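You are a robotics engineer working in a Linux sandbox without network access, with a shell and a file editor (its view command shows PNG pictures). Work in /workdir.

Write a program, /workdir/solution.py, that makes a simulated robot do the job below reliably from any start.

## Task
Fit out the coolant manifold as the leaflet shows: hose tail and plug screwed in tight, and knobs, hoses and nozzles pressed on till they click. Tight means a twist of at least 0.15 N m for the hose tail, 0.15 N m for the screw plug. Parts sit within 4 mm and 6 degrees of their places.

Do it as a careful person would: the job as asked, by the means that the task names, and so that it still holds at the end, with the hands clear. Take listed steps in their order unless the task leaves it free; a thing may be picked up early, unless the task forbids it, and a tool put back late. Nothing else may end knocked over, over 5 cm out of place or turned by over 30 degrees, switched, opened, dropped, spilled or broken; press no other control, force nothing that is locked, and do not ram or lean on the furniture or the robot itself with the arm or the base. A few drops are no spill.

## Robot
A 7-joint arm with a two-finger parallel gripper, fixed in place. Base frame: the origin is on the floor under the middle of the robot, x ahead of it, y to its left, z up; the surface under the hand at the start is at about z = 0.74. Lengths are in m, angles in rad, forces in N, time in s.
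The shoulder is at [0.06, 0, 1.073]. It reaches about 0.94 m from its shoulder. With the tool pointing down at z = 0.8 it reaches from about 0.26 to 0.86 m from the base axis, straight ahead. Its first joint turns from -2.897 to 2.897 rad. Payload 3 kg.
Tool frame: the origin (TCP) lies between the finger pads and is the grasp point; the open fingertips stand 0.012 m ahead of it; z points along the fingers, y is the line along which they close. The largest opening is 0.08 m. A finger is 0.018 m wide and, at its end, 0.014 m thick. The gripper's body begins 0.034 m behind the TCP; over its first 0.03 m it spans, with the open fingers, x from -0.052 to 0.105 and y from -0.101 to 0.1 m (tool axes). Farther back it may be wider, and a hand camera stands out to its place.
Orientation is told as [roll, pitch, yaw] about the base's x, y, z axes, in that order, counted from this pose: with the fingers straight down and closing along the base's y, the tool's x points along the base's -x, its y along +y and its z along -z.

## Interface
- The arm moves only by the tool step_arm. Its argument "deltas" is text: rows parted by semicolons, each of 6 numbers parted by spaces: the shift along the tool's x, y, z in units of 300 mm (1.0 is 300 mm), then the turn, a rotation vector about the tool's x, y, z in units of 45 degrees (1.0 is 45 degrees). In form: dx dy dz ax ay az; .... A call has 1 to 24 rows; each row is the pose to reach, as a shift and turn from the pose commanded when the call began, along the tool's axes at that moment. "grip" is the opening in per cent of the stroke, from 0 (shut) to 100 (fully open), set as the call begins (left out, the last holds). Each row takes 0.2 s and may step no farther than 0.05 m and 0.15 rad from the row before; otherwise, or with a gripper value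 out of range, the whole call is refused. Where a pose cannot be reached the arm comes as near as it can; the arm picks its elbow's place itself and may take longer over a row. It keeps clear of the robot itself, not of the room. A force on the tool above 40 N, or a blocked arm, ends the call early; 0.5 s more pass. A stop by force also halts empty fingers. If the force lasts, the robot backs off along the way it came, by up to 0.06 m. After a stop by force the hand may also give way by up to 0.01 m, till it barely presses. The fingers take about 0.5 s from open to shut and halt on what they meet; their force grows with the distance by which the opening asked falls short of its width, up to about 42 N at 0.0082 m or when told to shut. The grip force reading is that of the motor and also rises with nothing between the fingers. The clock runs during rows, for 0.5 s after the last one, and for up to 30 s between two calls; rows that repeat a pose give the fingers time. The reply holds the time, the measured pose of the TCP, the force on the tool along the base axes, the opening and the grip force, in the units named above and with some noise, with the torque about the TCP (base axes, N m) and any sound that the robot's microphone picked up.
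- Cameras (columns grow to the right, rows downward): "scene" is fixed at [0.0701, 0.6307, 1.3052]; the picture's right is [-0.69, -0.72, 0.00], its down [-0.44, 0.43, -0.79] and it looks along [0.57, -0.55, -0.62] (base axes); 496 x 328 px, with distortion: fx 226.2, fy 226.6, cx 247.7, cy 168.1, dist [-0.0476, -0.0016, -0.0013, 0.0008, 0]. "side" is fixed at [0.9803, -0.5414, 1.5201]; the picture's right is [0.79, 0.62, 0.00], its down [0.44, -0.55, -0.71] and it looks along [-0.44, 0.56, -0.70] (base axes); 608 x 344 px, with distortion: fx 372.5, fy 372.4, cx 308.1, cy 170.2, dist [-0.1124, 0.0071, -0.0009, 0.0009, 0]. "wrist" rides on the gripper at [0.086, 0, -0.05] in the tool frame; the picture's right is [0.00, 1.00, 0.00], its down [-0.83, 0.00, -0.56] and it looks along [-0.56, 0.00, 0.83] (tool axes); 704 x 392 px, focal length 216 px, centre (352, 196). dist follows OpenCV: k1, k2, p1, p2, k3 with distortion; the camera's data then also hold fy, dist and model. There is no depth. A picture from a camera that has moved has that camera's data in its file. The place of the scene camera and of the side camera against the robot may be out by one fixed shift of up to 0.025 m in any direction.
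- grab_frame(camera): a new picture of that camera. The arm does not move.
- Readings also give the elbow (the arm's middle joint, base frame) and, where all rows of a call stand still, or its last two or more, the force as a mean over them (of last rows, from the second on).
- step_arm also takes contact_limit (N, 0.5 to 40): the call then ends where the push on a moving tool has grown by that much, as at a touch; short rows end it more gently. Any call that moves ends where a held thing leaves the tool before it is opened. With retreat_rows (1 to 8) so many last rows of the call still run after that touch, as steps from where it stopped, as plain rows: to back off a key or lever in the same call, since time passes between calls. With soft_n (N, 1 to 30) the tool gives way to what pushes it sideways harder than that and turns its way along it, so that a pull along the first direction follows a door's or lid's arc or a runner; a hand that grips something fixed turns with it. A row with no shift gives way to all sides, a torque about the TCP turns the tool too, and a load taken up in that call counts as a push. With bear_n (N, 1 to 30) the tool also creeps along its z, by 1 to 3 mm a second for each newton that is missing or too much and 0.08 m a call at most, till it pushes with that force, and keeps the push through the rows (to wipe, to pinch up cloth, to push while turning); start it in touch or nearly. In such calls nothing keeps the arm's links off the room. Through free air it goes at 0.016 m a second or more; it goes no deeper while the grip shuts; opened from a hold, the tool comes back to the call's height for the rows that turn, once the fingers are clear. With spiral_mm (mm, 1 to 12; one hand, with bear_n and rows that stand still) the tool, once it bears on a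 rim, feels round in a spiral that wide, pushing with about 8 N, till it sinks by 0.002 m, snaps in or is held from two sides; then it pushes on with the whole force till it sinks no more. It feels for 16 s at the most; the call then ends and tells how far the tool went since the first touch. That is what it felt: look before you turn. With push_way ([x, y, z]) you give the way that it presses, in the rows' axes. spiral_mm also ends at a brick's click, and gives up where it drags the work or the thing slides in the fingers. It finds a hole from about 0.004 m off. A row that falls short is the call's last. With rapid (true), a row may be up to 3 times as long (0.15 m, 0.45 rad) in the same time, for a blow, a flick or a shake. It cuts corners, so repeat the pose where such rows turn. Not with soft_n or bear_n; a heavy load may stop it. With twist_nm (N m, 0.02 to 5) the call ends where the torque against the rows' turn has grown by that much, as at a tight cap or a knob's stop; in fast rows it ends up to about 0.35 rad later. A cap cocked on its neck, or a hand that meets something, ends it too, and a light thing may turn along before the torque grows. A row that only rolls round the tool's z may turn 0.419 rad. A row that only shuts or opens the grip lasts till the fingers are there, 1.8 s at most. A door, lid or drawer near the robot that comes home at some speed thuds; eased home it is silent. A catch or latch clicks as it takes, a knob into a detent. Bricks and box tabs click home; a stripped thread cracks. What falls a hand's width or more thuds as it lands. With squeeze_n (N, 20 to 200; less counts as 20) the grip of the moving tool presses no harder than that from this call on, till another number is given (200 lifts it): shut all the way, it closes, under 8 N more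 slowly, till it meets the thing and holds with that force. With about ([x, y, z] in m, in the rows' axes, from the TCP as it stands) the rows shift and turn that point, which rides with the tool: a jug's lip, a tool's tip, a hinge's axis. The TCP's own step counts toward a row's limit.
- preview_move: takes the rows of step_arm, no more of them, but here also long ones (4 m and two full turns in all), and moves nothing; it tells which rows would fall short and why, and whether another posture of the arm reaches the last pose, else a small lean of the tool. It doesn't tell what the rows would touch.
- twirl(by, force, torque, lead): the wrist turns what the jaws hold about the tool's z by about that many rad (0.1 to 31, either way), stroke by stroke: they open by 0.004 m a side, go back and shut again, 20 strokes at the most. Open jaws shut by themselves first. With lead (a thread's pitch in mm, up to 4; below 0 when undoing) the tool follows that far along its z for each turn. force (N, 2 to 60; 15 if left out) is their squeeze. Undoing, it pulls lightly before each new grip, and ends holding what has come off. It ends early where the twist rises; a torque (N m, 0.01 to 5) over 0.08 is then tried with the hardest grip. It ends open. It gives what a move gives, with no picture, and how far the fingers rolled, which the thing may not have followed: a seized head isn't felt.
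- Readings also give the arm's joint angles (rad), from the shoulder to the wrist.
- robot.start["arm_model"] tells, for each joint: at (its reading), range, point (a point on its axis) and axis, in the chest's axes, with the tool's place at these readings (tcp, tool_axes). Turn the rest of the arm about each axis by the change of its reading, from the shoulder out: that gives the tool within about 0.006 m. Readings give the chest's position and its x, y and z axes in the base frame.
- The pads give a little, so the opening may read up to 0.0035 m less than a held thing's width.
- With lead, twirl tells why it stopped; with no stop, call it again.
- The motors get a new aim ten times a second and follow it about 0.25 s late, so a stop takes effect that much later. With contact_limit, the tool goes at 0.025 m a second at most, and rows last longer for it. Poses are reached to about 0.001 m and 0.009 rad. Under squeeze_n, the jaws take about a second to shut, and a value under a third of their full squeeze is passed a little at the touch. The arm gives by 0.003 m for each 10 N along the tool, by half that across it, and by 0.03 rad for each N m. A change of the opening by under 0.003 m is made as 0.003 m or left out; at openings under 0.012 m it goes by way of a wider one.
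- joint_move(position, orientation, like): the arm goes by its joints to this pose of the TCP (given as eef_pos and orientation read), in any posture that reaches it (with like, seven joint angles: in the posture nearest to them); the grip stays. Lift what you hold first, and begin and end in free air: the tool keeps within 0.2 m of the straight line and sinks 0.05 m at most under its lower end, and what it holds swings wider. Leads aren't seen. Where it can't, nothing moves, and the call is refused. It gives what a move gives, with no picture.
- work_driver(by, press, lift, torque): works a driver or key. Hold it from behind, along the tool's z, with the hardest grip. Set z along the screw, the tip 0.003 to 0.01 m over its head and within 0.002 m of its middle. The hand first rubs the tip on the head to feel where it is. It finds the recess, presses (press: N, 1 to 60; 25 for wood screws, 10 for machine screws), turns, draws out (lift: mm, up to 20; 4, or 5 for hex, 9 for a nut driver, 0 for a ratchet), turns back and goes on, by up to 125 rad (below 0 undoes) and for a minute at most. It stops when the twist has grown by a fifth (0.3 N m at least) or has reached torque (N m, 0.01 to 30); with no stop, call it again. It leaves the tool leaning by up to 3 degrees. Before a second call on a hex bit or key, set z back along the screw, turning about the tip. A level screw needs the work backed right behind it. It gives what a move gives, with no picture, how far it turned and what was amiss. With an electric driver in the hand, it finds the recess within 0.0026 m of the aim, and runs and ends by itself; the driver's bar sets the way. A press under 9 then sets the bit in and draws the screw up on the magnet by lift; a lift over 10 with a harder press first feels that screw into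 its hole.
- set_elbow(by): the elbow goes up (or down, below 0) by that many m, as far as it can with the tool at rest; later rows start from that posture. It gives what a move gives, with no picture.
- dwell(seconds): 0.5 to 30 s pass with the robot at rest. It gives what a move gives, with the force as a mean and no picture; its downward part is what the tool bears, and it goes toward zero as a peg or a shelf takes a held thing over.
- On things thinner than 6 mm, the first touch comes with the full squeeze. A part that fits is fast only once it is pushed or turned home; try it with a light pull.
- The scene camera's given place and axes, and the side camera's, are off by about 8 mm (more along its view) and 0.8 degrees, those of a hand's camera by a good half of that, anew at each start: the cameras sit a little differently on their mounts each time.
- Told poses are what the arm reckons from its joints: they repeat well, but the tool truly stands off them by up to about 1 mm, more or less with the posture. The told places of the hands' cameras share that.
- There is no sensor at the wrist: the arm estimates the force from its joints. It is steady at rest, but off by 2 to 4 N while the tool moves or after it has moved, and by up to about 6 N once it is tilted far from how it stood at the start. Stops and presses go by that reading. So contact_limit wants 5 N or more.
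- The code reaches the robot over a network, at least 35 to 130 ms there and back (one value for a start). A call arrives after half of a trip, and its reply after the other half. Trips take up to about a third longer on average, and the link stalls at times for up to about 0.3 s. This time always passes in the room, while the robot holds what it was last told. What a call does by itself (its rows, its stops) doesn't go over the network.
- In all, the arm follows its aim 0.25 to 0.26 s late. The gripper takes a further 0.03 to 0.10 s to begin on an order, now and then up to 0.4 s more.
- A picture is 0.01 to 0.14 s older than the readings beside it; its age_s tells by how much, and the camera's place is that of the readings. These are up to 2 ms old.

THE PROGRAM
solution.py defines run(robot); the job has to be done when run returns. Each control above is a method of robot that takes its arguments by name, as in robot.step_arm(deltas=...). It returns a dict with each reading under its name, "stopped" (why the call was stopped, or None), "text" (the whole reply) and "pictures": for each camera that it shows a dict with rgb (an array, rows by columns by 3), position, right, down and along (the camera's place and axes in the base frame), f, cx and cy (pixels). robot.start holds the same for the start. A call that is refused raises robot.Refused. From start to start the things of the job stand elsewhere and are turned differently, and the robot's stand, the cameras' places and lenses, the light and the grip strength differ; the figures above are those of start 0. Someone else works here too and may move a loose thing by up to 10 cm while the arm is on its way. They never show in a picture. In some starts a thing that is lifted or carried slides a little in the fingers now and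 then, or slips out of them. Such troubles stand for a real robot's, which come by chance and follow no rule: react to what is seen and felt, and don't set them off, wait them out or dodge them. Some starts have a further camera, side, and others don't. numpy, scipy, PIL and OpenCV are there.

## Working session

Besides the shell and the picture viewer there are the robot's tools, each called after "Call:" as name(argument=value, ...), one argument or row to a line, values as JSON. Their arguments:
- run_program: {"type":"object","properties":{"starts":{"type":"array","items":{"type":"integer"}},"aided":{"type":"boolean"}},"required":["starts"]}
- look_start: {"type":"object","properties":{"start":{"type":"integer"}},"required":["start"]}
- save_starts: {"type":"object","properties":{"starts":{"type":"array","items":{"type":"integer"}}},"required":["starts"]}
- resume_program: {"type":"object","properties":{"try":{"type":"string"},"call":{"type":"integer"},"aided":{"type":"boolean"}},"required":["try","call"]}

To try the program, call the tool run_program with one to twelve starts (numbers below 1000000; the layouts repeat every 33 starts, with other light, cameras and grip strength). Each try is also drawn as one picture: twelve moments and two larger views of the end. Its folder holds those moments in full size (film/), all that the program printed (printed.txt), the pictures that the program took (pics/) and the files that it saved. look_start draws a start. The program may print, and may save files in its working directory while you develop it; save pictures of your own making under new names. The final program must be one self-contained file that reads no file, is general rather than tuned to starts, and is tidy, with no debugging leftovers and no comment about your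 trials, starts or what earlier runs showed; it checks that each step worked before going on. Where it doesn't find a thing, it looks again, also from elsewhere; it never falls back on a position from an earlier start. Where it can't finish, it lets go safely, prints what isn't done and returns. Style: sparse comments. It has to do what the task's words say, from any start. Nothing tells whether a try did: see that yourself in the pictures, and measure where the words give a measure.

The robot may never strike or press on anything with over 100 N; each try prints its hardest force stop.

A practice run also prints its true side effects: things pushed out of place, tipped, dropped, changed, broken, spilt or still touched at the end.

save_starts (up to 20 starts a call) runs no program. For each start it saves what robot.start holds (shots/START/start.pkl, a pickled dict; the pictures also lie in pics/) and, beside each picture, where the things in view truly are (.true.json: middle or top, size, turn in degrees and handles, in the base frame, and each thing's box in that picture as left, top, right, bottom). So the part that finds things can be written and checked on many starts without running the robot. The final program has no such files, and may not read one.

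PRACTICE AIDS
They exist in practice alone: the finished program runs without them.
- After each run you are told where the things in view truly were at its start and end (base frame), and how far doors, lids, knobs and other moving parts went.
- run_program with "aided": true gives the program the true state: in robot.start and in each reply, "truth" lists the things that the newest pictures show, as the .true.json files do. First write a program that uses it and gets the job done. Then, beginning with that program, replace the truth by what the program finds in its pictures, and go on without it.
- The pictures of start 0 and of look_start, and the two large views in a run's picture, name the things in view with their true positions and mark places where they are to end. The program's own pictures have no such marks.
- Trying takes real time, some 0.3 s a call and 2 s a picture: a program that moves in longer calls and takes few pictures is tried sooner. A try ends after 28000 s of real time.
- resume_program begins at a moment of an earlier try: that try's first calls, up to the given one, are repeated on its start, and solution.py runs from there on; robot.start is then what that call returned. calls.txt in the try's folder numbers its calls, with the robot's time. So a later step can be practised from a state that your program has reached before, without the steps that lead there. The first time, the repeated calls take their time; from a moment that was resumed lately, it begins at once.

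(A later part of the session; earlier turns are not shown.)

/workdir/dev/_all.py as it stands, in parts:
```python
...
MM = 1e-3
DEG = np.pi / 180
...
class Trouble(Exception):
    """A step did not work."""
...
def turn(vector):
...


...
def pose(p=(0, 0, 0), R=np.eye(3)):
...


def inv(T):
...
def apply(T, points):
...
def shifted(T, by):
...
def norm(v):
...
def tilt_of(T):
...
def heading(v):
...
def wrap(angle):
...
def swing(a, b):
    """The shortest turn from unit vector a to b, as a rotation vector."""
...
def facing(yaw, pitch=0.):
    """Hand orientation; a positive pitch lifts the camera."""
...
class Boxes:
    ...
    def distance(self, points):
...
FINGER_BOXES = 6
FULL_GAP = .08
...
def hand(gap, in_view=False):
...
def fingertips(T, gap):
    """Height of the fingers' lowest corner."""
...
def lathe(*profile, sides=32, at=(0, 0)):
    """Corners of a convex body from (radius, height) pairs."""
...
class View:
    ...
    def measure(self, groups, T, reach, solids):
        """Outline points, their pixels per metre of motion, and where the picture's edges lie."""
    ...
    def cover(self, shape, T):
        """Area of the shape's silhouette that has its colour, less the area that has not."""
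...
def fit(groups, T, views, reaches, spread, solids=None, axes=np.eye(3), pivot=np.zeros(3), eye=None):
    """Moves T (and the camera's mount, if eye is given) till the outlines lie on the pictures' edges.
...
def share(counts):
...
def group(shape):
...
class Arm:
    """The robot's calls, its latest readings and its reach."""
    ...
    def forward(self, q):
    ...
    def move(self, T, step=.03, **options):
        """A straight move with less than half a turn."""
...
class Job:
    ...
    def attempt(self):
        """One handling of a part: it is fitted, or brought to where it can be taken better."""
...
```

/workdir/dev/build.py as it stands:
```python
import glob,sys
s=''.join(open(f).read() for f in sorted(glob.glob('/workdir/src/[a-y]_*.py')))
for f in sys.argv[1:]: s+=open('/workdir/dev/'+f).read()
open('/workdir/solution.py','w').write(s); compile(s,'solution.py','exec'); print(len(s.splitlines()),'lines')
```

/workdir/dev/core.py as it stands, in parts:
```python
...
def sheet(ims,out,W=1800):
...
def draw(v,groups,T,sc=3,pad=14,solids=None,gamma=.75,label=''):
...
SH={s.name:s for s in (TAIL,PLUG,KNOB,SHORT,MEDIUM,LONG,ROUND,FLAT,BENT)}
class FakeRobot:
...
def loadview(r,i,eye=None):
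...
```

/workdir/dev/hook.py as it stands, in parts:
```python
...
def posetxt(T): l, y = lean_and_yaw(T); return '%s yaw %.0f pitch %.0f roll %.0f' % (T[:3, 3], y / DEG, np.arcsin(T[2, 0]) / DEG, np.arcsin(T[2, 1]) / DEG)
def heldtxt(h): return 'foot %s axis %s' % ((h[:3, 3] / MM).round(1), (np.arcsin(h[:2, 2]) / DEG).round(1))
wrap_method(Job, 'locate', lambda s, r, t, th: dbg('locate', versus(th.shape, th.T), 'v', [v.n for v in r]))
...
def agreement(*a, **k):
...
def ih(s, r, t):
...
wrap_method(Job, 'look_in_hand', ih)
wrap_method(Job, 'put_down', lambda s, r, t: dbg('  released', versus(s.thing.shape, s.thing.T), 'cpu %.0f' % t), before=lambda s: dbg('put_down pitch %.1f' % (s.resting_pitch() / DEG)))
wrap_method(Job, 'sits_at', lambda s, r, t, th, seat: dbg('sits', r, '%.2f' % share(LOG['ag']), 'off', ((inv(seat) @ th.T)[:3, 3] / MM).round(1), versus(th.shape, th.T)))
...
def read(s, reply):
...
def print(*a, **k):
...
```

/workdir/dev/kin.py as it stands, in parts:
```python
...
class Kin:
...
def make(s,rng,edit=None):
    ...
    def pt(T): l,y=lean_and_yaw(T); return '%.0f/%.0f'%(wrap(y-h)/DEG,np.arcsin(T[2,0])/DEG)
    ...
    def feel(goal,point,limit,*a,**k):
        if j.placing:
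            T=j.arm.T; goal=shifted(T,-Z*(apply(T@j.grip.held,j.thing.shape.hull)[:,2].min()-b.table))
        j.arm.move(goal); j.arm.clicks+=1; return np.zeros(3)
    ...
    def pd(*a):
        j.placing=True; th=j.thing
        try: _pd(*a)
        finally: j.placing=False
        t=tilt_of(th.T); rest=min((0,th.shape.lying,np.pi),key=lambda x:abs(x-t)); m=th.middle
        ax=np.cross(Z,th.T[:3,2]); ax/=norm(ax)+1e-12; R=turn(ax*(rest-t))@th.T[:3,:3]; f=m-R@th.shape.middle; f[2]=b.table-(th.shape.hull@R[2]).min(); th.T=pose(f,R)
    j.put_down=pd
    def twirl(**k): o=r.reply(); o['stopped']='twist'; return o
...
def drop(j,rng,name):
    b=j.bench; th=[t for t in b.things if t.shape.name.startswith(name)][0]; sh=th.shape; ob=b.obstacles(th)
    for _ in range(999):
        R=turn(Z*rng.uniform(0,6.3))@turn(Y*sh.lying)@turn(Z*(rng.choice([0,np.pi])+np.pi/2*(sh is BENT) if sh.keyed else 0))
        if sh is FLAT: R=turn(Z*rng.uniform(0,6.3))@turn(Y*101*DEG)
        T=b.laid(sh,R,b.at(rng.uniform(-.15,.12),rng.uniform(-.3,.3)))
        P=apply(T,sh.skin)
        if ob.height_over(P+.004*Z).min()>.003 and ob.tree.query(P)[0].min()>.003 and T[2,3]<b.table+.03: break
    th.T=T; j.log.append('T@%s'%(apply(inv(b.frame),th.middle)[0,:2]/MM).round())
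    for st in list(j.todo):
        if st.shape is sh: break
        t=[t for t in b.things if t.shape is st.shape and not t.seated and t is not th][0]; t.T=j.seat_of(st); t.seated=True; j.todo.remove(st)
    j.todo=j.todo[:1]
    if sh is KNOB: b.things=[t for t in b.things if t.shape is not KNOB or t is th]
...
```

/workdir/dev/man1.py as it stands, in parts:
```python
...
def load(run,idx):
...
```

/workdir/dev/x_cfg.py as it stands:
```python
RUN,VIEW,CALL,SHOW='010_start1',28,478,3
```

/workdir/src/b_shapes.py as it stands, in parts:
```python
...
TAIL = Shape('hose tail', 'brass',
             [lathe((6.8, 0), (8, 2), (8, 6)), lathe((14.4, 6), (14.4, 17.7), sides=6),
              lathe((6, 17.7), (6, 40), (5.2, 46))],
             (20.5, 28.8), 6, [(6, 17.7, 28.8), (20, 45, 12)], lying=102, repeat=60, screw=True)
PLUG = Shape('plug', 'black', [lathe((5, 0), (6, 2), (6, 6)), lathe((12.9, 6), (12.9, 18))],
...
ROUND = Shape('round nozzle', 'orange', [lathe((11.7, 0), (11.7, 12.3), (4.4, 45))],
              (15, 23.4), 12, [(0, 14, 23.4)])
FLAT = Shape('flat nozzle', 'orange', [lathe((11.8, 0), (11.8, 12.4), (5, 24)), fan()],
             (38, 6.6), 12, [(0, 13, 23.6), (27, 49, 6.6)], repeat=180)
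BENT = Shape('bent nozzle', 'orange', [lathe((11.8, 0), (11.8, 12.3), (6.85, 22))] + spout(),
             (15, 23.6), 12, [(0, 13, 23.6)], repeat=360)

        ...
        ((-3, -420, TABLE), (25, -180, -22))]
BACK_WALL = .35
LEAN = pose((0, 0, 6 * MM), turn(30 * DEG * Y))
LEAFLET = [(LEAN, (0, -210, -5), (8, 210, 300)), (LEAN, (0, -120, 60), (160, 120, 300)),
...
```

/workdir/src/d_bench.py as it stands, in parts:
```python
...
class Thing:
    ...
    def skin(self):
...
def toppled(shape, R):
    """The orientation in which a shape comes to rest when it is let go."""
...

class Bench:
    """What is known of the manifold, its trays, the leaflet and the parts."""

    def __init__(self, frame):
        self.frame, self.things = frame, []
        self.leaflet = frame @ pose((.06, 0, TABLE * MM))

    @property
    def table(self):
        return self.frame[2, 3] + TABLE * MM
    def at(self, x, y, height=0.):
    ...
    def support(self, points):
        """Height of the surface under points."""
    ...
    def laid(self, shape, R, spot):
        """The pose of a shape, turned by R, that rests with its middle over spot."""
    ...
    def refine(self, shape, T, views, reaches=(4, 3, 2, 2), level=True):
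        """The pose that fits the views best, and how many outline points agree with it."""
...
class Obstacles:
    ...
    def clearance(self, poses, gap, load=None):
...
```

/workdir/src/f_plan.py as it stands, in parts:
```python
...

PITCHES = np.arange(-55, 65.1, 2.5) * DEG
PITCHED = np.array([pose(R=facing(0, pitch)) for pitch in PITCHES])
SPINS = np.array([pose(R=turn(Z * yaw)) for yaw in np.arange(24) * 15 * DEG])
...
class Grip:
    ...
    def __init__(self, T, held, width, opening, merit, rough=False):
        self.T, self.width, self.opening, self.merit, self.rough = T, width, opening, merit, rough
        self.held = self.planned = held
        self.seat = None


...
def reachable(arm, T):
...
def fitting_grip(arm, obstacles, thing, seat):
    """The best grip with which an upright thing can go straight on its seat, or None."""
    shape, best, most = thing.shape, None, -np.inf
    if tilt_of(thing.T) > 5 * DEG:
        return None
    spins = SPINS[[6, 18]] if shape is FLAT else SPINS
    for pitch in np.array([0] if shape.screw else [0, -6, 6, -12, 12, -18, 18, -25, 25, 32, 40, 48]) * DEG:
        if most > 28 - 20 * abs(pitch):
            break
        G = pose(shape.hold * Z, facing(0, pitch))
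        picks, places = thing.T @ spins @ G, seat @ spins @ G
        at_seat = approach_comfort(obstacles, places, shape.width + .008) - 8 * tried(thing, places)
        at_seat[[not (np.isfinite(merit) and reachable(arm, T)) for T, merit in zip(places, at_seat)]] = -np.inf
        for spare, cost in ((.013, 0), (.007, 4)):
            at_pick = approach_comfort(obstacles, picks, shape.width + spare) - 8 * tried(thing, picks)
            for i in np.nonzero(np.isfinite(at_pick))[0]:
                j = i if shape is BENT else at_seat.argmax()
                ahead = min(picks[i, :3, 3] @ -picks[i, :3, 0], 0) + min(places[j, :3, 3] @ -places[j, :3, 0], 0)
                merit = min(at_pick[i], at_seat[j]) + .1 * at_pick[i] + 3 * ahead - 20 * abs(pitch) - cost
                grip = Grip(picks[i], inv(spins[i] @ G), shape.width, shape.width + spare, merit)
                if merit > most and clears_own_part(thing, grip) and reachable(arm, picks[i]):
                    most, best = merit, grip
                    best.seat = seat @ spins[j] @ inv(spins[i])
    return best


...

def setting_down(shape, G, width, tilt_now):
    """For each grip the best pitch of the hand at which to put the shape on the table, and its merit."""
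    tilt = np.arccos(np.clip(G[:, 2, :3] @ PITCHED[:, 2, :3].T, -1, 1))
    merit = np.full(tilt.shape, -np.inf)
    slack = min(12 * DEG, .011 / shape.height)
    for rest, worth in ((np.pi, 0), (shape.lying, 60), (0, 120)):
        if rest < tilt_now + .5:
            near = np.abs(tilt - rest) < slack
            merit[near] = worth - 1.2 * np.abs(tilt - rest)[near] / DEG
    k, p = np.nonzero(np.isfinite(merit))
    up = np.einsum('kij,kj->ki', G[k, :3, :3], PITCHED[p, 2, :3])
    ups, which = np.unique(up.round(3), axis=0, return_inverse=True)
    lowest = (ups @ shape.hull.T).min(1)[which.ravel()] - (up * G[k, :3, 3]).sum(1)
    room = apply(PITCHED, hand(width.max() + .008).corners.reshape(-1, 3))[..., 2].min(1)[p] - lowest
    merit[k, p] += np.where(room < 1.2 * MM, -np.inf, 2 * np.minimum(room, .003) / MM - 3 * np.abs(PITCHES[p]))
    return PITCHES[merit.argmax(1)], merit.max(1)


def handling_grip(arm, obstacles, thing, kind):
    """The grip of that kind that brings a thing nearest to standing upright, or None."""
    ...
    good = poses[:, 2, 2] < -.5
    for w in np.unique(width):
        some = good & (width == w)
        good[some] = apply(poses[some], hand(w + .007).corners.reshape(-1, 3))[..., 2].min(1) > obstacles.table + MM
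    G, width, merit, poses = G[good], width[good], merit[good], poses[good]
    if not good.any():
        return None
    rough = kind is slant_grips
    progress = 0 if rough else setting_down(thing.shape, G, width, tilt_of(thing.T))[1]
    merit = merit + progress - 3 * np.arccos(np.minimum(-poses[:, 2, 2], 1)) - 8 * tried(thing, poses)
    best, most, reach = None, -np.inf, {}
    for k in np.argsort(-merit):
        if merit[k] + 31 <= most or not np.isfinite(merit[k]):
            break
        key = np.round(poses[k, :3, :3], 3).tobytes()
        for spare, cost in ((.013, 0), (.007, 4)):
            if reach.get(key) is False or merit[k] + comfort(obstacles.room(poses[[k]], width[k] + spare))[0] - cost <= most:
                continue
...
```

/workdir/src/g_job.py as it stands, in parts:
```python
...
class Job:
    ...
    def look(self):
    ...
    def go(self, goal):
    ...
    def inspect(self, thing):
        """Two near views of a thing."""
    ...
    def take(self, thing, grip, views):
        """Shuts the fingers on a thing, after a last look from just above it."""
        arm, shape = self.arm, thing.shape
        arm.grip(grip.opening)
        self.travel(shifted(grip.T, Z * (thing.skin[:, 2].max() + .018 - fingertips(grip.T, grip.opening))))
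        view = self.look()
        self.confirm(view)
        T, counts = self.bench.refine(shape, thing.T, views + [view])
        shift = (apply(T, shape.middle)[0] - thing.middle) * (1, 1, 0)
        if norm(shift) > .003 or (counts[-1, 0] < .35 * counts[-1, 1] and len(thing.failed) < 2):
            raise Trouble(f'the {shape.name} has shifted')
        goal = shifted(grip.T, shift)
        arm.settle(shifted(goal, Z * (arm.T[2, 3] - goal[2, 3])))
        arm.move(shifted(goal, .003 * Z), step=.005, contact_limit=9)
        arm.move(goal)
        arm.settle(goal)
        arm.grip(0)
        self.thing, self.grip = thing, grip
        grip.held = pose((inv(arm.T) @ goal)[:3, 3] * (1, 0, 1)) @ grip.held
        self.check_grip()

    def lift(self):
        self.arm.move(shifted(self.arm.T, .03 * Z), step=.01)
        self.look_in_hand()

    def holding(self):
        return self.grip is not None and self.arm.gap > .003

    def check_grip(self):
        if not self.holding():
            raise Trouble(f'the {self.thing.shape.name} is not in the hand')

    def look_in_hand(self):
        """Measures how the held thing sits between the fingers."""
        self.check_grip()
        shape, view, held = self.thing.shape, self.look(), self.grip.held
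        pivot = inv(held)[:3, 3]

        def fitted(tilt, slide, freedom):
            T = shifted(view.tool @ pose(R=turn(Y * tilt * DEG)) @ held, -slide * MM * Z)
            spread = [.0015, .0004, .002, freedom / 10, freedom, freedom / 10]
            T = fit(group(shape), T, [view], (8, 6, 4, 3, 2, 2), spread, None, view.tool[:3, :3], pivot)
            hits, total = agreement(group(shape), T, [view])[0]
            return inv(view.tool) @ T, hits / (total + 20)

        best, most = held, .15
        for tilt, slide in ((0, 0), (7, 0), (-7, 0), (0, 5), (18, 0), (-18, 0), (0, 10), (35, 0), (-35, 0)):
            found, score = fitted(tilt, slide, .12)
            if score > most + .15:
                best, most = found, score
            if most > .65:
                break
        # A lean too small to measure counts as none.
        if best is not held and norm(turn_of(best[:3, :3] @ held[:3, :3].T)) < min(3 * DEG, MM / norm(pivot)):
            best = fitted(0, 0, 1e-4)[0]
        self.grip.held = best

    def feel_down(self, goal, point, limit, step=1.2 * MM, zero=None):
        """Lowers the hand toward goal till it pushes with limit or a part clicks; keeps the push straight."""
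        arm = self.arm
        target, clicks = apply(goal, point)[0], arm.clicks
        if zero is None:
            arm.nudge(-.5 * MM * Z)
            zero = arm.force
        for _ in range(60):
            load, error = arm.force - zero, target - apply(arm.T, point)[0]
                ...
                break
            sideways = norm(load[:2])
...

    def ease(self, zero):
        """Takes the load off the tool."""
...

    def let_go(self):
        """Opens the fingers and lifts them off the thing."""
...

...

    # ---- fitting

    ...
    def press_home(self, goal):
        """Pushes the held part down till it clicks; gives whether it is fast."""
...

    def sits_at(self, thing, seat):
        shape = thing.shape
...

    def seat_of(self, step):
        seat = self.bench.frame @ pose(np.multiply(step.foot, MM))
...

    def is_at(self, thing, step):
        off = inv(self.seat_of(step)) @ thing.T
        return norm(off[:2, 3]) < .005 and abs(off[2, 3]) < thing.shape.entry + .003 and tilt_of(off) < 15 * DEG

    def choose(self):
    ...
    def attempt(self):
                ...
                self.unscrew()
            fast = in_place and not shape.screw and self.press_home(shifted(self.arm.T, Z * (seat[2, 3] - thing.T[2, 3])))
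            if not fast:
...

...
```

```bash
cd /workdir; cat > dev/ih.py <<'E'
import sys; sys.path.insert(0,'/workdir/dev')
from core import *
ims=[]
for a in sys.argv[1:]:
    r,i=a.split(':'); v=loadview(r,int(i)); sh=SH[v.d['name']]
    ims.append(draw(v,group(sh),v.tool@v.d['held'],sc=4,pad=22,label=a))
sheet(ims,'/workdir/pics/ih.png')
E
python3 dev/ih.py 017_start214:56 017_start214:57 017_start109:28 017_start74:94 017_start316:97
```

```text
(no output)
```

View /workdir/pics/ih.png

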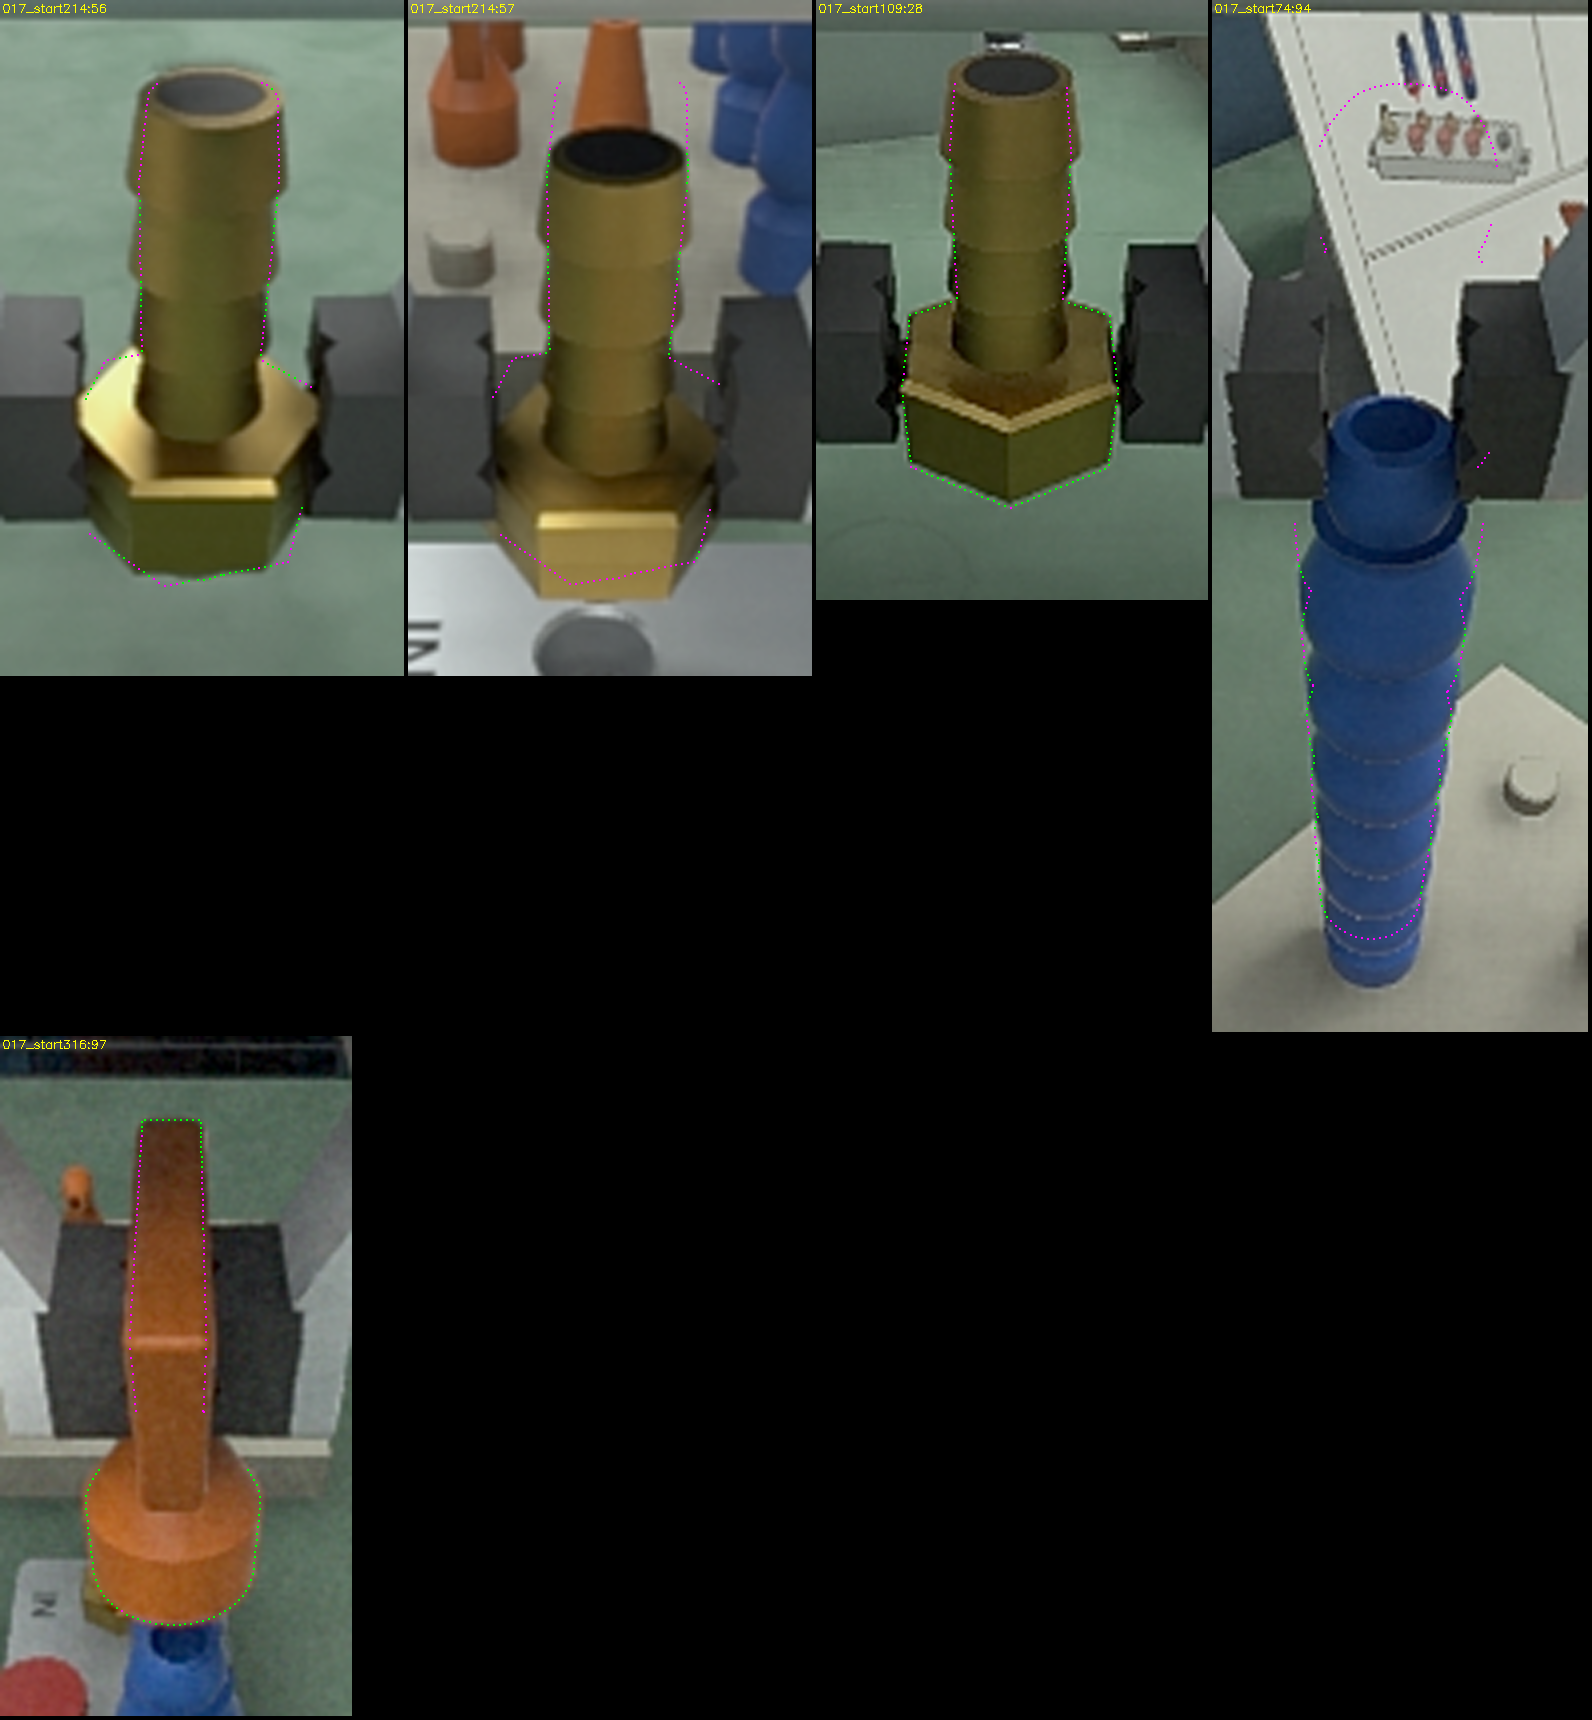

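```bash
cd /workdir; cat runs/01[4-7]_*/log.txt | grep "sits" | python3 -c "
import sys,re,collections
d=collections.defaultdict(list)
for l in sys.stdin:
    m=re.search(r'sits (\w+) ([\d.]+) off \[(.*?)\] (.*?) at .* tilt ([\d.]+) head.*\| err.* tilt (\d+) yaw',l)
    if m: d[m[4]].append((float(m[5]),int(m[6]),float(m[2])))
for k,v in d.items(): print(k,'est',' '.join('%.0f'%a for a,b,c in v if a>1.5),'| true',' '.join(str(b) for a,b,c in v if b>0),'| n',len(v),'minshare',min(c for a,b,c in v))
"; grep -h -B6 "sits.*flat" runs/01[4-7]_*/log.txt | grep -E "feel 35" | cut -c1-100
```

```text
hose tail est 2 2 2 2 2 2 | true  | n 18 minshare 0.51
plug est 2 2 2 2 | true  | n 19 minshare 0.74
knob est 2 | true  | n 54 minshare 0.97
short hose est  | true  | n 18 minshare 0.89
medium hose est  | true  | n 18 minshare 0.86
long hose est  | true  | n 18 minshare 0.89
round nozzle est 2 | true 1 2 | n 18 minshare 0.84
flat nozzle est 4 | true 1 1 1 1 1 1 1 4 | n 16 minshare 0.93
bent nozzle est  | true 1 1 1 1 | n 15 minshare 0.88
[683]   feel 35 n=6 -0.1,-0.3,6.7:-2,-1,20 -0.1,-0.3,6.6:-3,-1,22 -0.5,-0.3,2.5:1,0,19
[761]   feel 35 n=6 0.2,-0.2,7.3:-2,-2,18 0.3,-0.2,6.9:-2,-2,21 -0.2,-0.1,3.0:0,-1,16
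[687]   feel 35 n=6 0.4,0.1,6.5:-1,-2,17 0.3,-0.3,6.4:1,-2,18 -0.1,-0.5,2.0:0,-1,15
[658]   feel 35 n=5 0.1,-0.0,6.5:-0,-1,15 0.1,-0.0,6.1:-1,-2,17 -0.4,-0.1,2.2:-1,-2,13
[632]   feel 35 n=8 -0.2,-0.2,6.3:-2,-2,19 -0.2,-0.2,6.0:-2,-1,22 -0.2,-0.6,2.3:-2,-1,18
[716]   feel 35 n=4 0.2,0.1,7.7:-1,-2,15 0.3,0.1,7.2:-2,-1,17 0.2,-0.1,3.2:0,-0,13
[649]   feel 35 n=3 -0.2,0.1,7.4:-2,-0,11 -0.4,0.0,7.1:-1,0,13 -0.3,-0.1,3.2:-2,-0,13
[675]   feel 35 n=7 -0.3,0.4,6.3:-2,-1,20 -0.2,0.3,6.1:-3,-0,22 -0.5,-0.3,2.0:-1,0,18
[682]   feel 35 n=6 -0.5,-0.4,6.0:-1,-1,17 -0.4,-0.3,5.6:-4,-3,21 -0.7,-0.5,1.5:0,-0,16
[670]   feel 35 n=3 0.1,-0.1,7.0:-1,-1,12 -0.3,-0.1,6.7:-2,-1,14 -0.4,-0.5,2.7:-1,-2,13
[712]   feel 35 n=5 0.3,-0.0,7.1:-2,-3,15 0.4,0.0,6.7:-1,-2,17 -0.1,-0.3,3.0:-0,-0,13
[713]   feel 35 n=6 -0.0,-0.5,6.5:-2,-1,22 -0.1,-0.6,6.3:-1,0,24 -0.5,-0.3,1.9:-2,0,21
[874]   feel 35 n=6 0.3,-0.7,7.6:-2,-3,19 0.1,-0.8,7.1:1,-1,21 0.0,-0.6,3.3:3,0,16
[644]   feel 35 n=4 0.3,-0.1,7.0:-1,0,13 0.4,-0.1,6.5:-2,-0,16 0.2,0.0,2.8:-2,2,17
[650]   feel 35 n=6 0.2,-0.2,6.9:-1,-2,20 0.2,-0.1,6.6:-2,-3,22 0.0,-0.8,2.3:0,1,18
[651]   feel 35 n=5 -0.0,1.1,6.6:-2,2,18 0.2,0.8,6.3:-2,2,20 -0.5,0.7,3.1:-1,1,18
```

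```bash
cd /workdir; python3 -c "import mujoco" 2>&1 | tail -1; cat dev/res.py dev/x_resume.py; cat > dev/barb.py <<'E'
import sys; sys.path.insert(0,'/workdir/dev')
from core import *
from scipy.optimize import minimize
import re
vs=[]
for r in sorted(glob.glob('/workdir/runs/01[5-7]_*')):
    for l in open(r+'/log.txt'):
        m=re.search(r'inhand v(\d+) .*axis \[ *-?0\. +-?0\.\]',l)
        if m:
            v=loadview(r,int(m[1]))
            if v.d['name']=='hose tail': vs.append(v)
vs=vs[::3]; print(len(vs))
def pieces(p):
    r0,r1,z0,top,rh,h0,h1=p; z=np.linspace(z0,top,4)
    return [lathe((6.8,0),(8,2),(8,6)),lathe((rh,h0),(rh,h1),sides=6),lathe((r0,h1),(r0,top))]+[lathe((r1,a),(r0,b)) for a,b in zip(z,z[1:])]
def score(p,show=False):
    g=[('brass',pieces(p),[])]; tot=[]
    for v in vs:
        best=None
        for T0 in getattr(v,'T0',None) or [v.tool@v.d['held']@pose(R=turn(Z*s*DEG)) for s in (0,20,40)]:
            T=fit(g,T0,[v],(6,4,3,2),[.0015,.0004,.002,1e-5,1e-5,.15],None,v.tool[:3,:3],.02*Z)
            _,_,o,c=v.measure(g,T,2,None); s=(c*np.exp(-o**2/1.5)).mean()
            if best is None or s>best[0]: best=(s,T)
        if not hasattr(v,'T0'): v.T0=[best[1]]
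        tot.append(best[0])
    if show: print(np.round(tot,2))
    return -np.mean(tot)
p=np.array([5.9,6.8,25,46,14.4,6,17.7]); print(score(p,1))
best=score(p)
for it in range(3):
    for k,d in enumerate([.15,.15,.7,.5,.2,.4,.4]):
        for sg in (1,-1):
            q=p.copy(); q[k]+=sg*d; s=score(q)
            if s<best: best,p=s,q; break
    print(best,p)
score(p,1)
sheet([draw(v,[('brass',pieces(p),[])],fit([('brass',pieces(p),[])],v.T0[0],[v],(6,4,3,2),[.0015,.0004,.002,1e-5,1e-5,.15],None,v.tool[:3,:3],.02*Z),sc=3) for v in vs[:5]],'/workdir/pics/ih.png')
E
OMP_NUM_THREADS=1 python3 dev/barb.py
```

```text
# usage: res.py RUN VIEW [SHOW] [extra file]  -> builds solution.py; prints call number to resume from
import sys,pickle,subprocess
run,view=sys.argv[1],int(sys.argv[2]); show=int(sys.argv[3]) if len(sys.argv)>3 else 3
call=pickle.load(open(f'/workdir/runs/{run}/v{view:03d}.pkl','rb'))['call']
open('/workdir/dev/x_cfg.py','w').write(f'RUN,VIEW,CALL,SHOW={run!r},{view},{call},{show}\n')
subprocess.run(['python3','/workdir/dev/build.py','hook.py','x_cfg.py','x_resume.py']+sys.argv[4:]); print('call',call)
def run(robot):
    import os
    LOG['show'] = SHOW
    D = '/workdir/runs/' + RUN
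    d = pickle.load(open(D + '/v%03d.pkl' % VIEW, 'rb'))
    st = pickle.load(open('/workdir/shots/%d/start.pkl' % (int(RUN.split('start')[1]) % 33), 'rb'))
    if os.path.exists(D + '/setup.pkl'): st['arm_model'] = pickle.load(open(D + '/setup.pkl', 'rb'))['model']
    spy = Spy(robot); spy.start = st; LOG['calls'] = CALL
    job = Job(spy); job.eye.mount, job.eye.gain = d['mount'], d['gain']
    job.arm.read(spy.dwell(seconds=.5))
    SH = {s.shape.name: s.shape for s in STEPS}
    job.bench = Bench(d['frame']); job.bench.leaflet = d['leaflet']
    for n, T, s in d['things']:
        t = Thing(SH[n], T); t.seated = s; job.bench.things.append(t)
    job.todo = [s for s in STEPS if not any(t.seated and t.shape is s.shape and norm(t.T[:3, 3] - apply(job.bench.frame, np.array(s.foot) * MM)[0]) < .02 for t in job.bench.things)]
    job.set_up = lambda: None
    try: MAIN(job)
    except Exception: traceback.print_exc(file=__import__('sys').stdout)
    print('real %.0f s, %d calls, %d views' % (time.time() - LOG['t0'], LOG['calls'], LOG['n']))
def MAIN(job): job.work()
12
[0.63 0.82 0.73 0.77 0.71 0.84 0.64 0.75 0.72 0.62 0.79 0.63]
-0.7212214742031948
-0.7538891497520354 [ 6.05  6.95 25.7  46.   14.4   6.   17.3 ]
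-0.7808907168836708 [ 5.9  6.8 26.4 46.  14.4  6.  17.3]
-0.7879313480259417 [ 5.75  6.95 26.4  46.   14.4   6.   17.3 ]
[0.7  0.88 0.83 0.85 0.78 0.91 0.7  0.81 0.78 0.67 0.87 0.68]
```

```bash
cd /workdir; cp -r src /tmp/src_v1; python3 - <<'E'
def sub(p,*pairs):
    s=open(p).read()
    for a,b in pairs:
        assert s.count(a)==1,(p,a,s.count(a)); s=s.replace(a,b)
    open(p,'w').write(s)
def between(p,a,b,new):
    s=open(p).read(); i=s.index(a); j=s.index(b,i); open(p,'w').write(s[:i]+new+s[j:])
sub('src/b_shapes.py',
("""[lathe((6.8, 0), (8, 2), (8, 6)), lathe((14.4, 6), (14.4, 17.7), sides=6),
              lathe((6, 17.7), (6, 40), (5.2, 46))],
             (20.5, 28.8), 6, [(6, 17.7, 28.8), (20, 45, 12)],""",
"""[lathe((6.8, 0), (8, 2), (8, 6)), lathe((14.4, 6), (14.4, 17.4), sides=6), lathe((5.8, 17.4), (5.8, 46))]
             + [lathe((6.9, z), (5.8, z + 6.5)) for z in (26.5, 33, 39.5)],
             (20.5, 28.8), 6, [(6, 17.7, 28.8), (20, 45, 12.6)],"""),
("(15, 23.4), 12, [(0, 14, 23.4)])","(15, 23.4), 12, [(0, 14, 23.4)], lying=102)"),
("(27, 49, 6.6)], repeat=180)","(27, 49, 6.6)], lying=102, repeat=180)"),
("[(0, 13, 23.6)], repeat=360)","[(0, 13, 23.6)], lying=102, repeat=360)"),
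("BACK_WALL = .35\n","LEDGE = .024\nBACK_WALL = .35\n"))
sub('src/f_plan.py',
("np.arange(-55, 65.1, 2.5)","np.arange(-55, 70.1, 2.5)"),
('''def setting_down(shape, G, width, tilt_now):
    """For each grip the best pitch of the hand at which to put the shape on the table, and its merit."""
''','''def setting_down(shape, G, width, tilt_now, ledge):
    """For each grip the best pitch of the hand at which to put the shape down, and its merit.

    On the rim of a tray (ledge) the hand's body can hang lower than on the table.
    """
'''),
("""    room = apply(PITCHED, hand(width.max() + .008).corners.reshape(-1, 3))[..., 2].min(1)[p] - lowest
    merit[k, p] += np.where(room < 1.2 * MM, -np.inf, 2 * np.minimum(room, .003) / MM - 3 * np.abs(PITCHES[p]))
    return PITCHES[merit.argmax(1)], merit.max(1)
""","""    heights = apply(PITCHED, hand(width.max() + .008).corners.reshape(-1, 3))[..., 2]
    heights[:, 8 * FINGER_BOXES:] += ledge * (LEDGE - 2 * MM)
    room = heights.min(1)[p] - lowest
    merit[k, p] += np.where(room < 1.2 * MM, -np.inf, 2 * np.minimum(room, .003) / MM - 3 * np.abs(PITCHES[p]))
    return PITCHES[merit.argmax(1)], merit.max(1) - 20 * ledge
"""),
("""    progress = 0 if rough else setting_down(thing.shape, G, width, tilt_of(thing.T))[1]
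""","""    progress = 0 if rough else np.maximum(*[setting_down(thing.shape, G, width, tilt_of(thing.T), ledge)[1]
                                            for ledge in (False, True)])
"""),
("""    if tilt_of(thing.T) > 5 * DEG:
        return None
""","""    if tilt_of(thing.T) > 12 * DEG:
        return None
"""))
J='src/g_job.py'
between(J,"    def lift(self):","    def holding(self):",'''    def lift(self):
        """Raises the held thing; if it slides far in the fingers, it is put back."""
        before = inv(self.grip.held)[:3, 3]
        self.arm.move(shifted(self.arm.T, .03 * Z), step=.01)
        self.look_in_hand()
        slide = norm(inv(self.grip.held)[:3, 3] - before)
        if slide > .012:
            self.set_down(shifted(self.arm.T, min(slide - .03, 0) * Z))
            raise Trouble(f'the {self.thing.shape.name} stayed behind')

''')
between(J,"    def look_in_hand(self):","    def feel_down(",'''    def look_in_hand(self):
        """Measures how the held thing sits between the fingers."""
        self.check_grip()
        grip, shape, view = self.grip, self.thing.shape, self.look()
        spins = shape is TAIL and abs(grip.held[2, 2]) > .95

        def fitted(held, freedom=.12):
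            spread = [.0015, .0004, .002, freedom / 10, freedom, .15 if spins else freedom / 10]
            T = fit(group(shape), view.tool @ held, [view], (8, 6, 4, 3, 2, 2), spread, None, view.tool[:3, :3],
                    inv(held)[:3, 3])
            hits, total = agreement(group(shape), T, [view])[0]
            return inv(view.tool) @ T, hits / (total + 20)

        changes = [[pose(R=turn(Z * 30 * DEG))] * spins,
                   [pose(-slide * view.tool[2, :3]) for slide in np.arange(.004, min(shape.height, .042), .005)],
                   [pose(R=turn(Y * tilt * DEG)) for tilt in (7, -7, 18, -18, 35, -35)]]
        best, most = fitted(grip.held)
        most += .05
        for options in changes:
            if most > .72 and abs(self.arm.gap - grip.gap) < 1.5 * MM:
                break
            for found, score in [fitted(change @ (best if most > .4 else grip.held)) for change in options]:
                if score > most + .05:
                    best, most = found, score
        # A lean too small to measure counts as none.
        lean = swing(best[:3, 2], grip.planned[:3, 2])
        if norm(lean) < min(3 * DEG, MM / norm(best[:3, 3])):
            best = fitted(pose(R=turn(lean)) @ best, 1e-4)[0]
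        if most > .3:
            grip.held, grip.gap = best, self.arm.gap

''')
sub(J,("""        grip.held = pose((inv(arm.T) @ goal)[:3, 3] * (1, 0, 1)) @ grip.held
""","""        grip.held, grip.gap = pose((inv(arm.T) @ goal)[:3, 3] * (1, 0, 1)) @ grip.held, arm.gap
"""))
sub('src/f_plan.py',("        self.seat = None\n","        self.seat, self.gap = None, width\n"))
between(J,"    def let_go(self):","    # ---- fitting",'''    def release_width(self, T):
        """An opening with which the fingers, rising from T, pass the held thing."""
        passing = apply(self.grip.held, self.thing.shape.skin) - np.arange(0, .06, .004)[:, None, None] * T[2, :3]
        openings = np.minimum(self.arm.gap + np.array([.009, .016, .028, .04]), FULL_GAP)
        return max(openings, key=lambda gap: min(hand(gap).distance(passing)[..., :FINGER_BOXES].min(), .002))

    def let_go(self):
        """Opens the fingers and lifts them off the thing."""
        arm, thing = self.arm, self.thing
        thing.T = arm.T @ self.grip.held
        opening, self.grip = self.release_width(arm.T), None
        arm.grip(opening)
        self.rise_from(thing)

    def rise_from(self, thing):
        arm = self.arm
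        arm.move(shifted(arm.T, Z * max(thing.skin[:, 2].max() + .02 - fingertips(arm.T, arm.gap), .02)), step=.01)

    def resting_pitch(self, ledge):
        """The hand's pitch at which the held thing is best set down, and its merit."""
        grip = self.grip
        pitches, merit = setting_down(self.thing.shape, inv(grip.held)[None], np.array([grip.width]), np.pi, ledge)
        if np.isfinite(merit[0]) and not grip.rough:
            return pitches[0], merit[0]
        return np.arcsin(grip.T[2, 0]), -np.inf

    def over(self, spot, yaw):
        """The hand's pose with the held thing set down at spot."""
        R = facing(yaw, self.resting_pitch(self.bench.support(spot[None])[0] > spot[2] + .01)[0])
        return self.bench.laid(self.thing.shape, R @ self.grip.held[:3, :3], spot) @ inv(self.grip.held)

    def places(self):
        """Free spots with a yaw of the hand, those first from which the held thing is best taken again."""
        arm, bench, shape = self.arm, self.bench, self.thing.shape
        obstacles = bench.obstacles(self.thing)
        spots = [bench.at(x, y) for x in (-.16, -.2, -.24) for y in np.arange(-.25, .26, .05)]
        spots.sort(key=lambda spot: abs(norm(spot[:2]) - .5) + .1 * norm(spot - arm.T[:3, 3])
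                   - 3 * min(obstacles.tree.query(spot)[0], .13))
        batches = [(some, 30, .02) for some in np.split(np.array(spots), 11)]
        if self.resting_pitch(True)[1] > self.resting_pitch(False)[1]:
            batches.insert(0, ([bench.at(-.05, y) for y in (-.218, -.267, -.332, -.382, .218, .267, .332, .382)], 15, 0))
        for some, step, margin in batches:
            options = []
            for spot in some:
                yaws = heading(spot) + np.arange(0, 360, step) * DEG
                goals = np.array([self.over(spot, yaw) for yaw in yaws])
                room = obstacles.room(goals, self.release_width(goals[0]))
                merits = np.zeros(len(yaws))
                for k, T in enumerate(goals @ self.grip.held):
                    if tilt_of(T) > .5:
                        thing = Thing(shape, bench.laid(shape, toppled(shape, T[:3, :3]), spot))
                        grip = handling_grip(arm, obstacles, thing, square_grips)
                        merits[k] = grip.merit if grip else 0
                merits += (np.roll(merits, 1) + np.roll(merits, -1)) / 2 - 3 * np.abs(wrap(yaws - heading(spot) - .7))
                merits += np.minimum(room[:, 2], .02) / MM + 100 * min(obstacles.tree.query(spot)[0], .06)
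                for yaw, goal, merit, (_, beside, around) in zip(yaws, goals, merits, room):
                    above = shifted(goal, .025 * Z)
                    if (beside > max(margin, MM) and around > 0 and reachable(arm, goal)
                            and obstacles.clearance(above[None], arm.gap) > max(.8 * margin, .01)
                            and obstacles.tree.query(apply(goal @ self.grip.held, shape.skin))[0].min() > .008):
                        options.append((merit, spot, yaw))
            yield from (option[1:] for option in sorted(options, key=lambda option: -option[0])[:8])

    def set_down(self, goal):
        """Lowers the held thing till it stands, which it should at goal, and lets go."""
        arm = self.arm
        spare = self.bench.obstacles(self.thing).room(goal[None], self.release_width(goal))[0].min()
        zero = self.feel_down(shifted(goal, .007 * Z), np.zeros(3), 4.5, 2.5 * MM)
        self.ease(self.feel_down(shifted(goal, -np.clip(spare, 0, .006) * Z), np.zeros(3), 4.5, zero=zero))
        self.let_go()

    def put_down(self):
        """Sets the held thing down in the open, as near to upright as the grip allows."""
        thing = self.thing
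        for spot, yaw in self.places():
            if self.go(shifted(self.over(spot, yaw), .025 * Z)):
                break
        else:
            raise Trouble('there is no free place on the table')
        self.look_in_hand()
        goal = self.over(spot, yaw)
        self.arm.move(shifted(goal, .02 * Z))
        self.set_down(goal)
        thing.T = self.bench.laid(thing.shape, toppled(thing.shape, thing.T[:3, :3]), thing.middle)

''')
between(J,"    def sits_at(self","    def seat_of(",'''    def press_in_place(self, seat):
        """Straightens a held part that is on its seat already, and presses it home."""
        arm, T = self.arm, self.arm.T @ self.grip.held
        goal = turned_like(self.thing, seat) @ inv(self.grip.held)
        arm.move(shifted(goal, Z * (T[2, 3] - seat[2, 3])), step=.002)
        return self.press_home(goal)

    def sits_at(self, thing, seat):
        shape = thing.shape
        thing.T = seat = turned_like(thing, seat)
        views = self.inspect(thing)
        if shape is TAIL:
            thing.T = max(thing.T @ SPINS[:4], key=lambda T: sum(view.cover(shape, T) for view in views))
        thing.T, counts = self.bench.refine(shape, thing.T, views, (8, 6, 4, 3, 2, 2), level=False)
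        off, allowed = inv(seat) @ thing.T, (6 if shape.screw or thing.tries > 3 else 4.7) * DEG
        return (share(counts) > .4 and norm(apply(off, shape.middle) - shape.middle)[0] < .004 and off[2, 3] < .0025
                and tilt_of(off) < allowed and (not shape.keyed or abs(heading(off[:3, 0])) < allowed))

''')
sub(J,("""        return norm(off[:2, 3]) < .005 and abs(off[2, 3]) < thing.shape.entry + .003 and tilt_of(off) < 15 * DEG
""","""        return (norm(off[:2, 3]) < .005 and abs(off[2, 3]) < thing.shape.entry + .003 and tilt_of(off) < 15 * DEG
                and turned_like(thing, self.seat_of(step))[:3, 0] @ thing.T[:3, 0] > .8)
"""),
("self.press_home(shifted(self.arm.T, Z * (seat[2, 3] - thing.T[2, 3])))","self.press_in_place(seat)"))
sub('src/d_bench.py',('''class Bench:
''','''def turned_like(thing, seat):
    """The seat, turned about its axis as near to the thing's own turn as the leaflet allows."""
    angle, shape = heading((inv(seat) @ thing.T)[:3, 0]), thing.shape
    return seat @ pose(R=turn(Z * (np.round(angle / shape.repeat) * shape.repeat if shape.keyed else angle)))


class Bench:
'''))
sub('dev/hook.py',("s.resting_pitch() / DEG)","s.resting_pitch(False)[0] / DEG), '%.0f | ledge %.1f %.0f' % (s.resting_pitch(False)[1], s.resting_pitch(True)[0] / DEG, s.resting_pitch(True)[1])"),
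("np.arcsin(h[:2, 2])","np.arcsin(np.clip(h[:2, 2], -1, 1))"))
sub('dev/kin.py',("-Z*(apply(T@j.grip.held,j.thing.shape.hull)[:,2].min()-b.table))","-Z*(apply(T@j.grip.held,j.thing.shape.hull)[:,2].min()-b.support(apply(T@j.grip.held,j.thing.shape.middle))[0]))"),
("""        t=tilt_of(th.T); rest=min((0,th.shape.lying,np.pi),key=lambda x:abs(x-t)); m=th.middle
        ax=np.cross(Z,th.T[:3,2]); ax/=norm(ax)+1e-12; R=turn(ax*(rest-t))@th.T[:3,:3]; f=m-R@th.shape.middle; f[2]=b.table-(th.shape.hull@R[2]).min(); th.T=pose(f,R)
""","""        log.append('(%s%s)'%(pt(j.arm.T),'L'*int(th.T[2,3]>b.table+.02 and tilt_of(th.T)<.1)))
"""),
("        if sh is FLAT: R=turn(Z*rng.uniform(0,6.3))@turn(Y*101*DEG)\n","        if sh is BENT: R=turn(Z*rng.uniform(0,6.3))@turn(Y*sh.lying)@turn(Z*rng.choice([0,np.pi]))\n"),
("b.at(rng.uniform(-.15,.12),rng.uniform(-.3,.3))","b.at(rng.uniform(-.2,float(os.environ.get('XMAX',.12))),rng.uniform(-.3,.3))"))
E
export OMP_NUM_THREADS=1; (XMAX=-.12 DROP=flat timeout 560 python3 dev/kin.py 0 0 1 2 3 4 6 8 10 > /tmp/k1.txt 2>&1 &) ; XMAX=-.12 DROP=bent timeout 560 python3 dev/kin.py 0 0 1 2 3 4 6 8 10 | cut -c1-260; cat /tmp/k1.txt | cut -c1-260
```

```text
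0 left 0 calls 50 short 0 10s T@[-135.  248.] be102[108 w24 -174/-2] (66/-3) be102[130 w24 66/-27] (122/70L) be0[20 w24 2/6] []
1 left 0 calls 35 short 0 3s T@[-175.  -46.] be102[130 w24 117/-27] (153/70L) be0[27 w24 78/-0] []
2 left 0 calls 39 short 0 2s T@[-152.  137.] be102[118 w24 33/47] (30/-45L) be0[28 w24 -60/0] []
3 left 0 calls 39 short 0 3s T@[-192.  -40.] be102[126 w24 -15/-22] (113/70L) be0[28 w24 23/-0] []
4 left 0 calls 35 short 0 3s T@[-151.  -74.] be102[115 w24 164/-22] (148/70L) be0[25 w24 -152/-0] []
6 left 0 calls 49 short 0 11s T@[-121.   80.] be102[100 w24 91/7] (0/7) be102[130 w24 -180/-27] (148/70L) be0[27 w24 81/-0] []
8 left 0 calls 37 short 0 2s T@[-130.  -65.] be102[130 w24 60/-27] (113/70L) be0[28 w24 -7/0] []
10 left 0 calls 53 short 0 8s T@[-159. -218.] be102[108 w24 -126/-2] (36/-3) be102[130 w24 36/-27] (85/70L) be0[29 w24 10/-0] []
0 left 1 calls 31 short 14 14s T@[-199.  188.] fl102[117 w24 97/47] (21/-45L) ['the arm fell short', 'the flat nozzle cannot be looked at']
1 left 0 calls 34 short 0 2s T@[-124. -113.] fl102[115 w24 118/-22] (161/70L) fl0[34 w7 71/-0] []
2 left 1 calls 31 short 14 14s T@[-193.   60.] fl102[117 w24 108/47] (30/-45L) ['the arm fell short', 'the flat nozzle cannot be looked at']
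3 left 0 calls 50 short 0 9s T@[-153. -244.] fl102[108 w24 40/2] (-23/3) fl102[130 w24 157/-27] (164/70L) fl0[34 w7 74/-0] []
4 left 0 calls 38 short 0 2s T@[-194.   64.] fl102[126 w24 -40/-22] (152/70L) fl0[34 w7 62/0] []
```

```bash
cd /workdir; cat /tmp/k1.txt | tail -3 | cut -c1-260; cat > dev/kdbg.py <<'E'
import sys,os; sys.path.insert(0,'/workdir/dev')
from kin import *
import traceback
s=int(sys.argv[2]); rng=np.random.default_rng(int(sys.argv[1])+s); j,r=make(s,rng); os.environ.get('DROP') and drop(j,rng,os.environ['DROP'])
try:
    while j.todo: j.attempt(); print(j.log[-3:], j.arm.q.round(2))
except Trouble: traceback.print_exc(limit=-5); print(j.log[-3:], j.arm.q.round(2), j.arm.T[:3,3], j.arm.low, j.arm.high)
E
OMP_NUM_THREADS=1 XMAX=-.12 DROP=flat python3 dev/kdbg.py 0 0 2>&1 | cut -c1-200 | grep -v '\^'
```

```text
6 left 0 calls 37 short 0 2s T@[-170.  292.] fl102[115 w24 79/47] (24/-45L) fl0[34 w7 -66/-0] []
8 left 0 calls 35 short 0 2s T@[-137.  222.] fl102[127 w24 131/-27] (164/70L) fl0[34 w7 74/0] []
10 left 0 calls 36 short 0 2s T@[-188.    8.] fl102[117 w24 75/47] (14/-45L) fl0[34 w7 -76/-0] []
Traceback (most recent call last):
  File "/workdir/dev/kdbg.py", line 6, in <module>
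    while j.todo: j.attempt(); print(j.log[-3:], j.arm.q.round(2))
  File "/workdir/dev/_all.py", line 1617, in attempt
    views = self.locate(thing)
  File "/workdir/dev/kin.py", line 36, in <lambda>
    j.locate=lambda th:j.inspect(th)
  File "/workdir/dev/_all.py", line 1247, in inspect
    raise Trouble(f'the {thing.shape.name} cannot be looked at')
core.Trouble: the flat nozzle cannot be looked at
['T@[-199.  188.]', 'fl102[117 w24 97/47]', '(21/-45L)'] [-1.33  0.97  0.75  1.65 -2.8  -0.44  1.55]
['T@[-199.  188.]', 'fl102[117 w24 97/47]', '(21/-45L)'] [-1.06  0.83  0.32  1.76 -2.06 -0.58  0.97] [ 0.5994 -0.2702  0.8506] [-2.8623 -1.7279 -2.8623  0.52   -2.8623 -0.576  -3.6477] [2.8623 1.7279 
```

```bash
cd /workdir; python3 - <<'E'
import sys; sys.path.insert(0,'/workdir/dev')
from core import *
a=Arm(FakeRobot(0))
for q6 in (-.1,0,.05,.1):
    q=a.at.copy(); q[5]=q6; T,J=a.forward(q); print(q6, np.degrees(np.arccos(abs(J[3:,4]@J[3:,6])/.09)))
Q=[]
for f in glob.glob('/workdir/runs/01[4-7]_*/v*.pkl'): Q.append(pickle.load(open(f,'rb'))['q'])
Q=np.array(Q); print(Q.min(0),Q.max(0),np.percentile(Q,[1,99],axis=0))
E
```

```text
-0.1 5.724980761037514
0 0.00474131078096858
0.05 2.869386517550864
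0.1 5.734175376079009
[-1.627 -0.595 -0.972  0.644 -1.    -0.314 -3.663] [1.733 1.328 1.187 2.861 1.545 1.869 1.979] [[-0.906  -0.162  -0.66    0.733  -0.665   0.0961 -2.9829]
 [ 1.4419  1.208   0.9009  2.648   0.6456  1.517   1.7869]]
```

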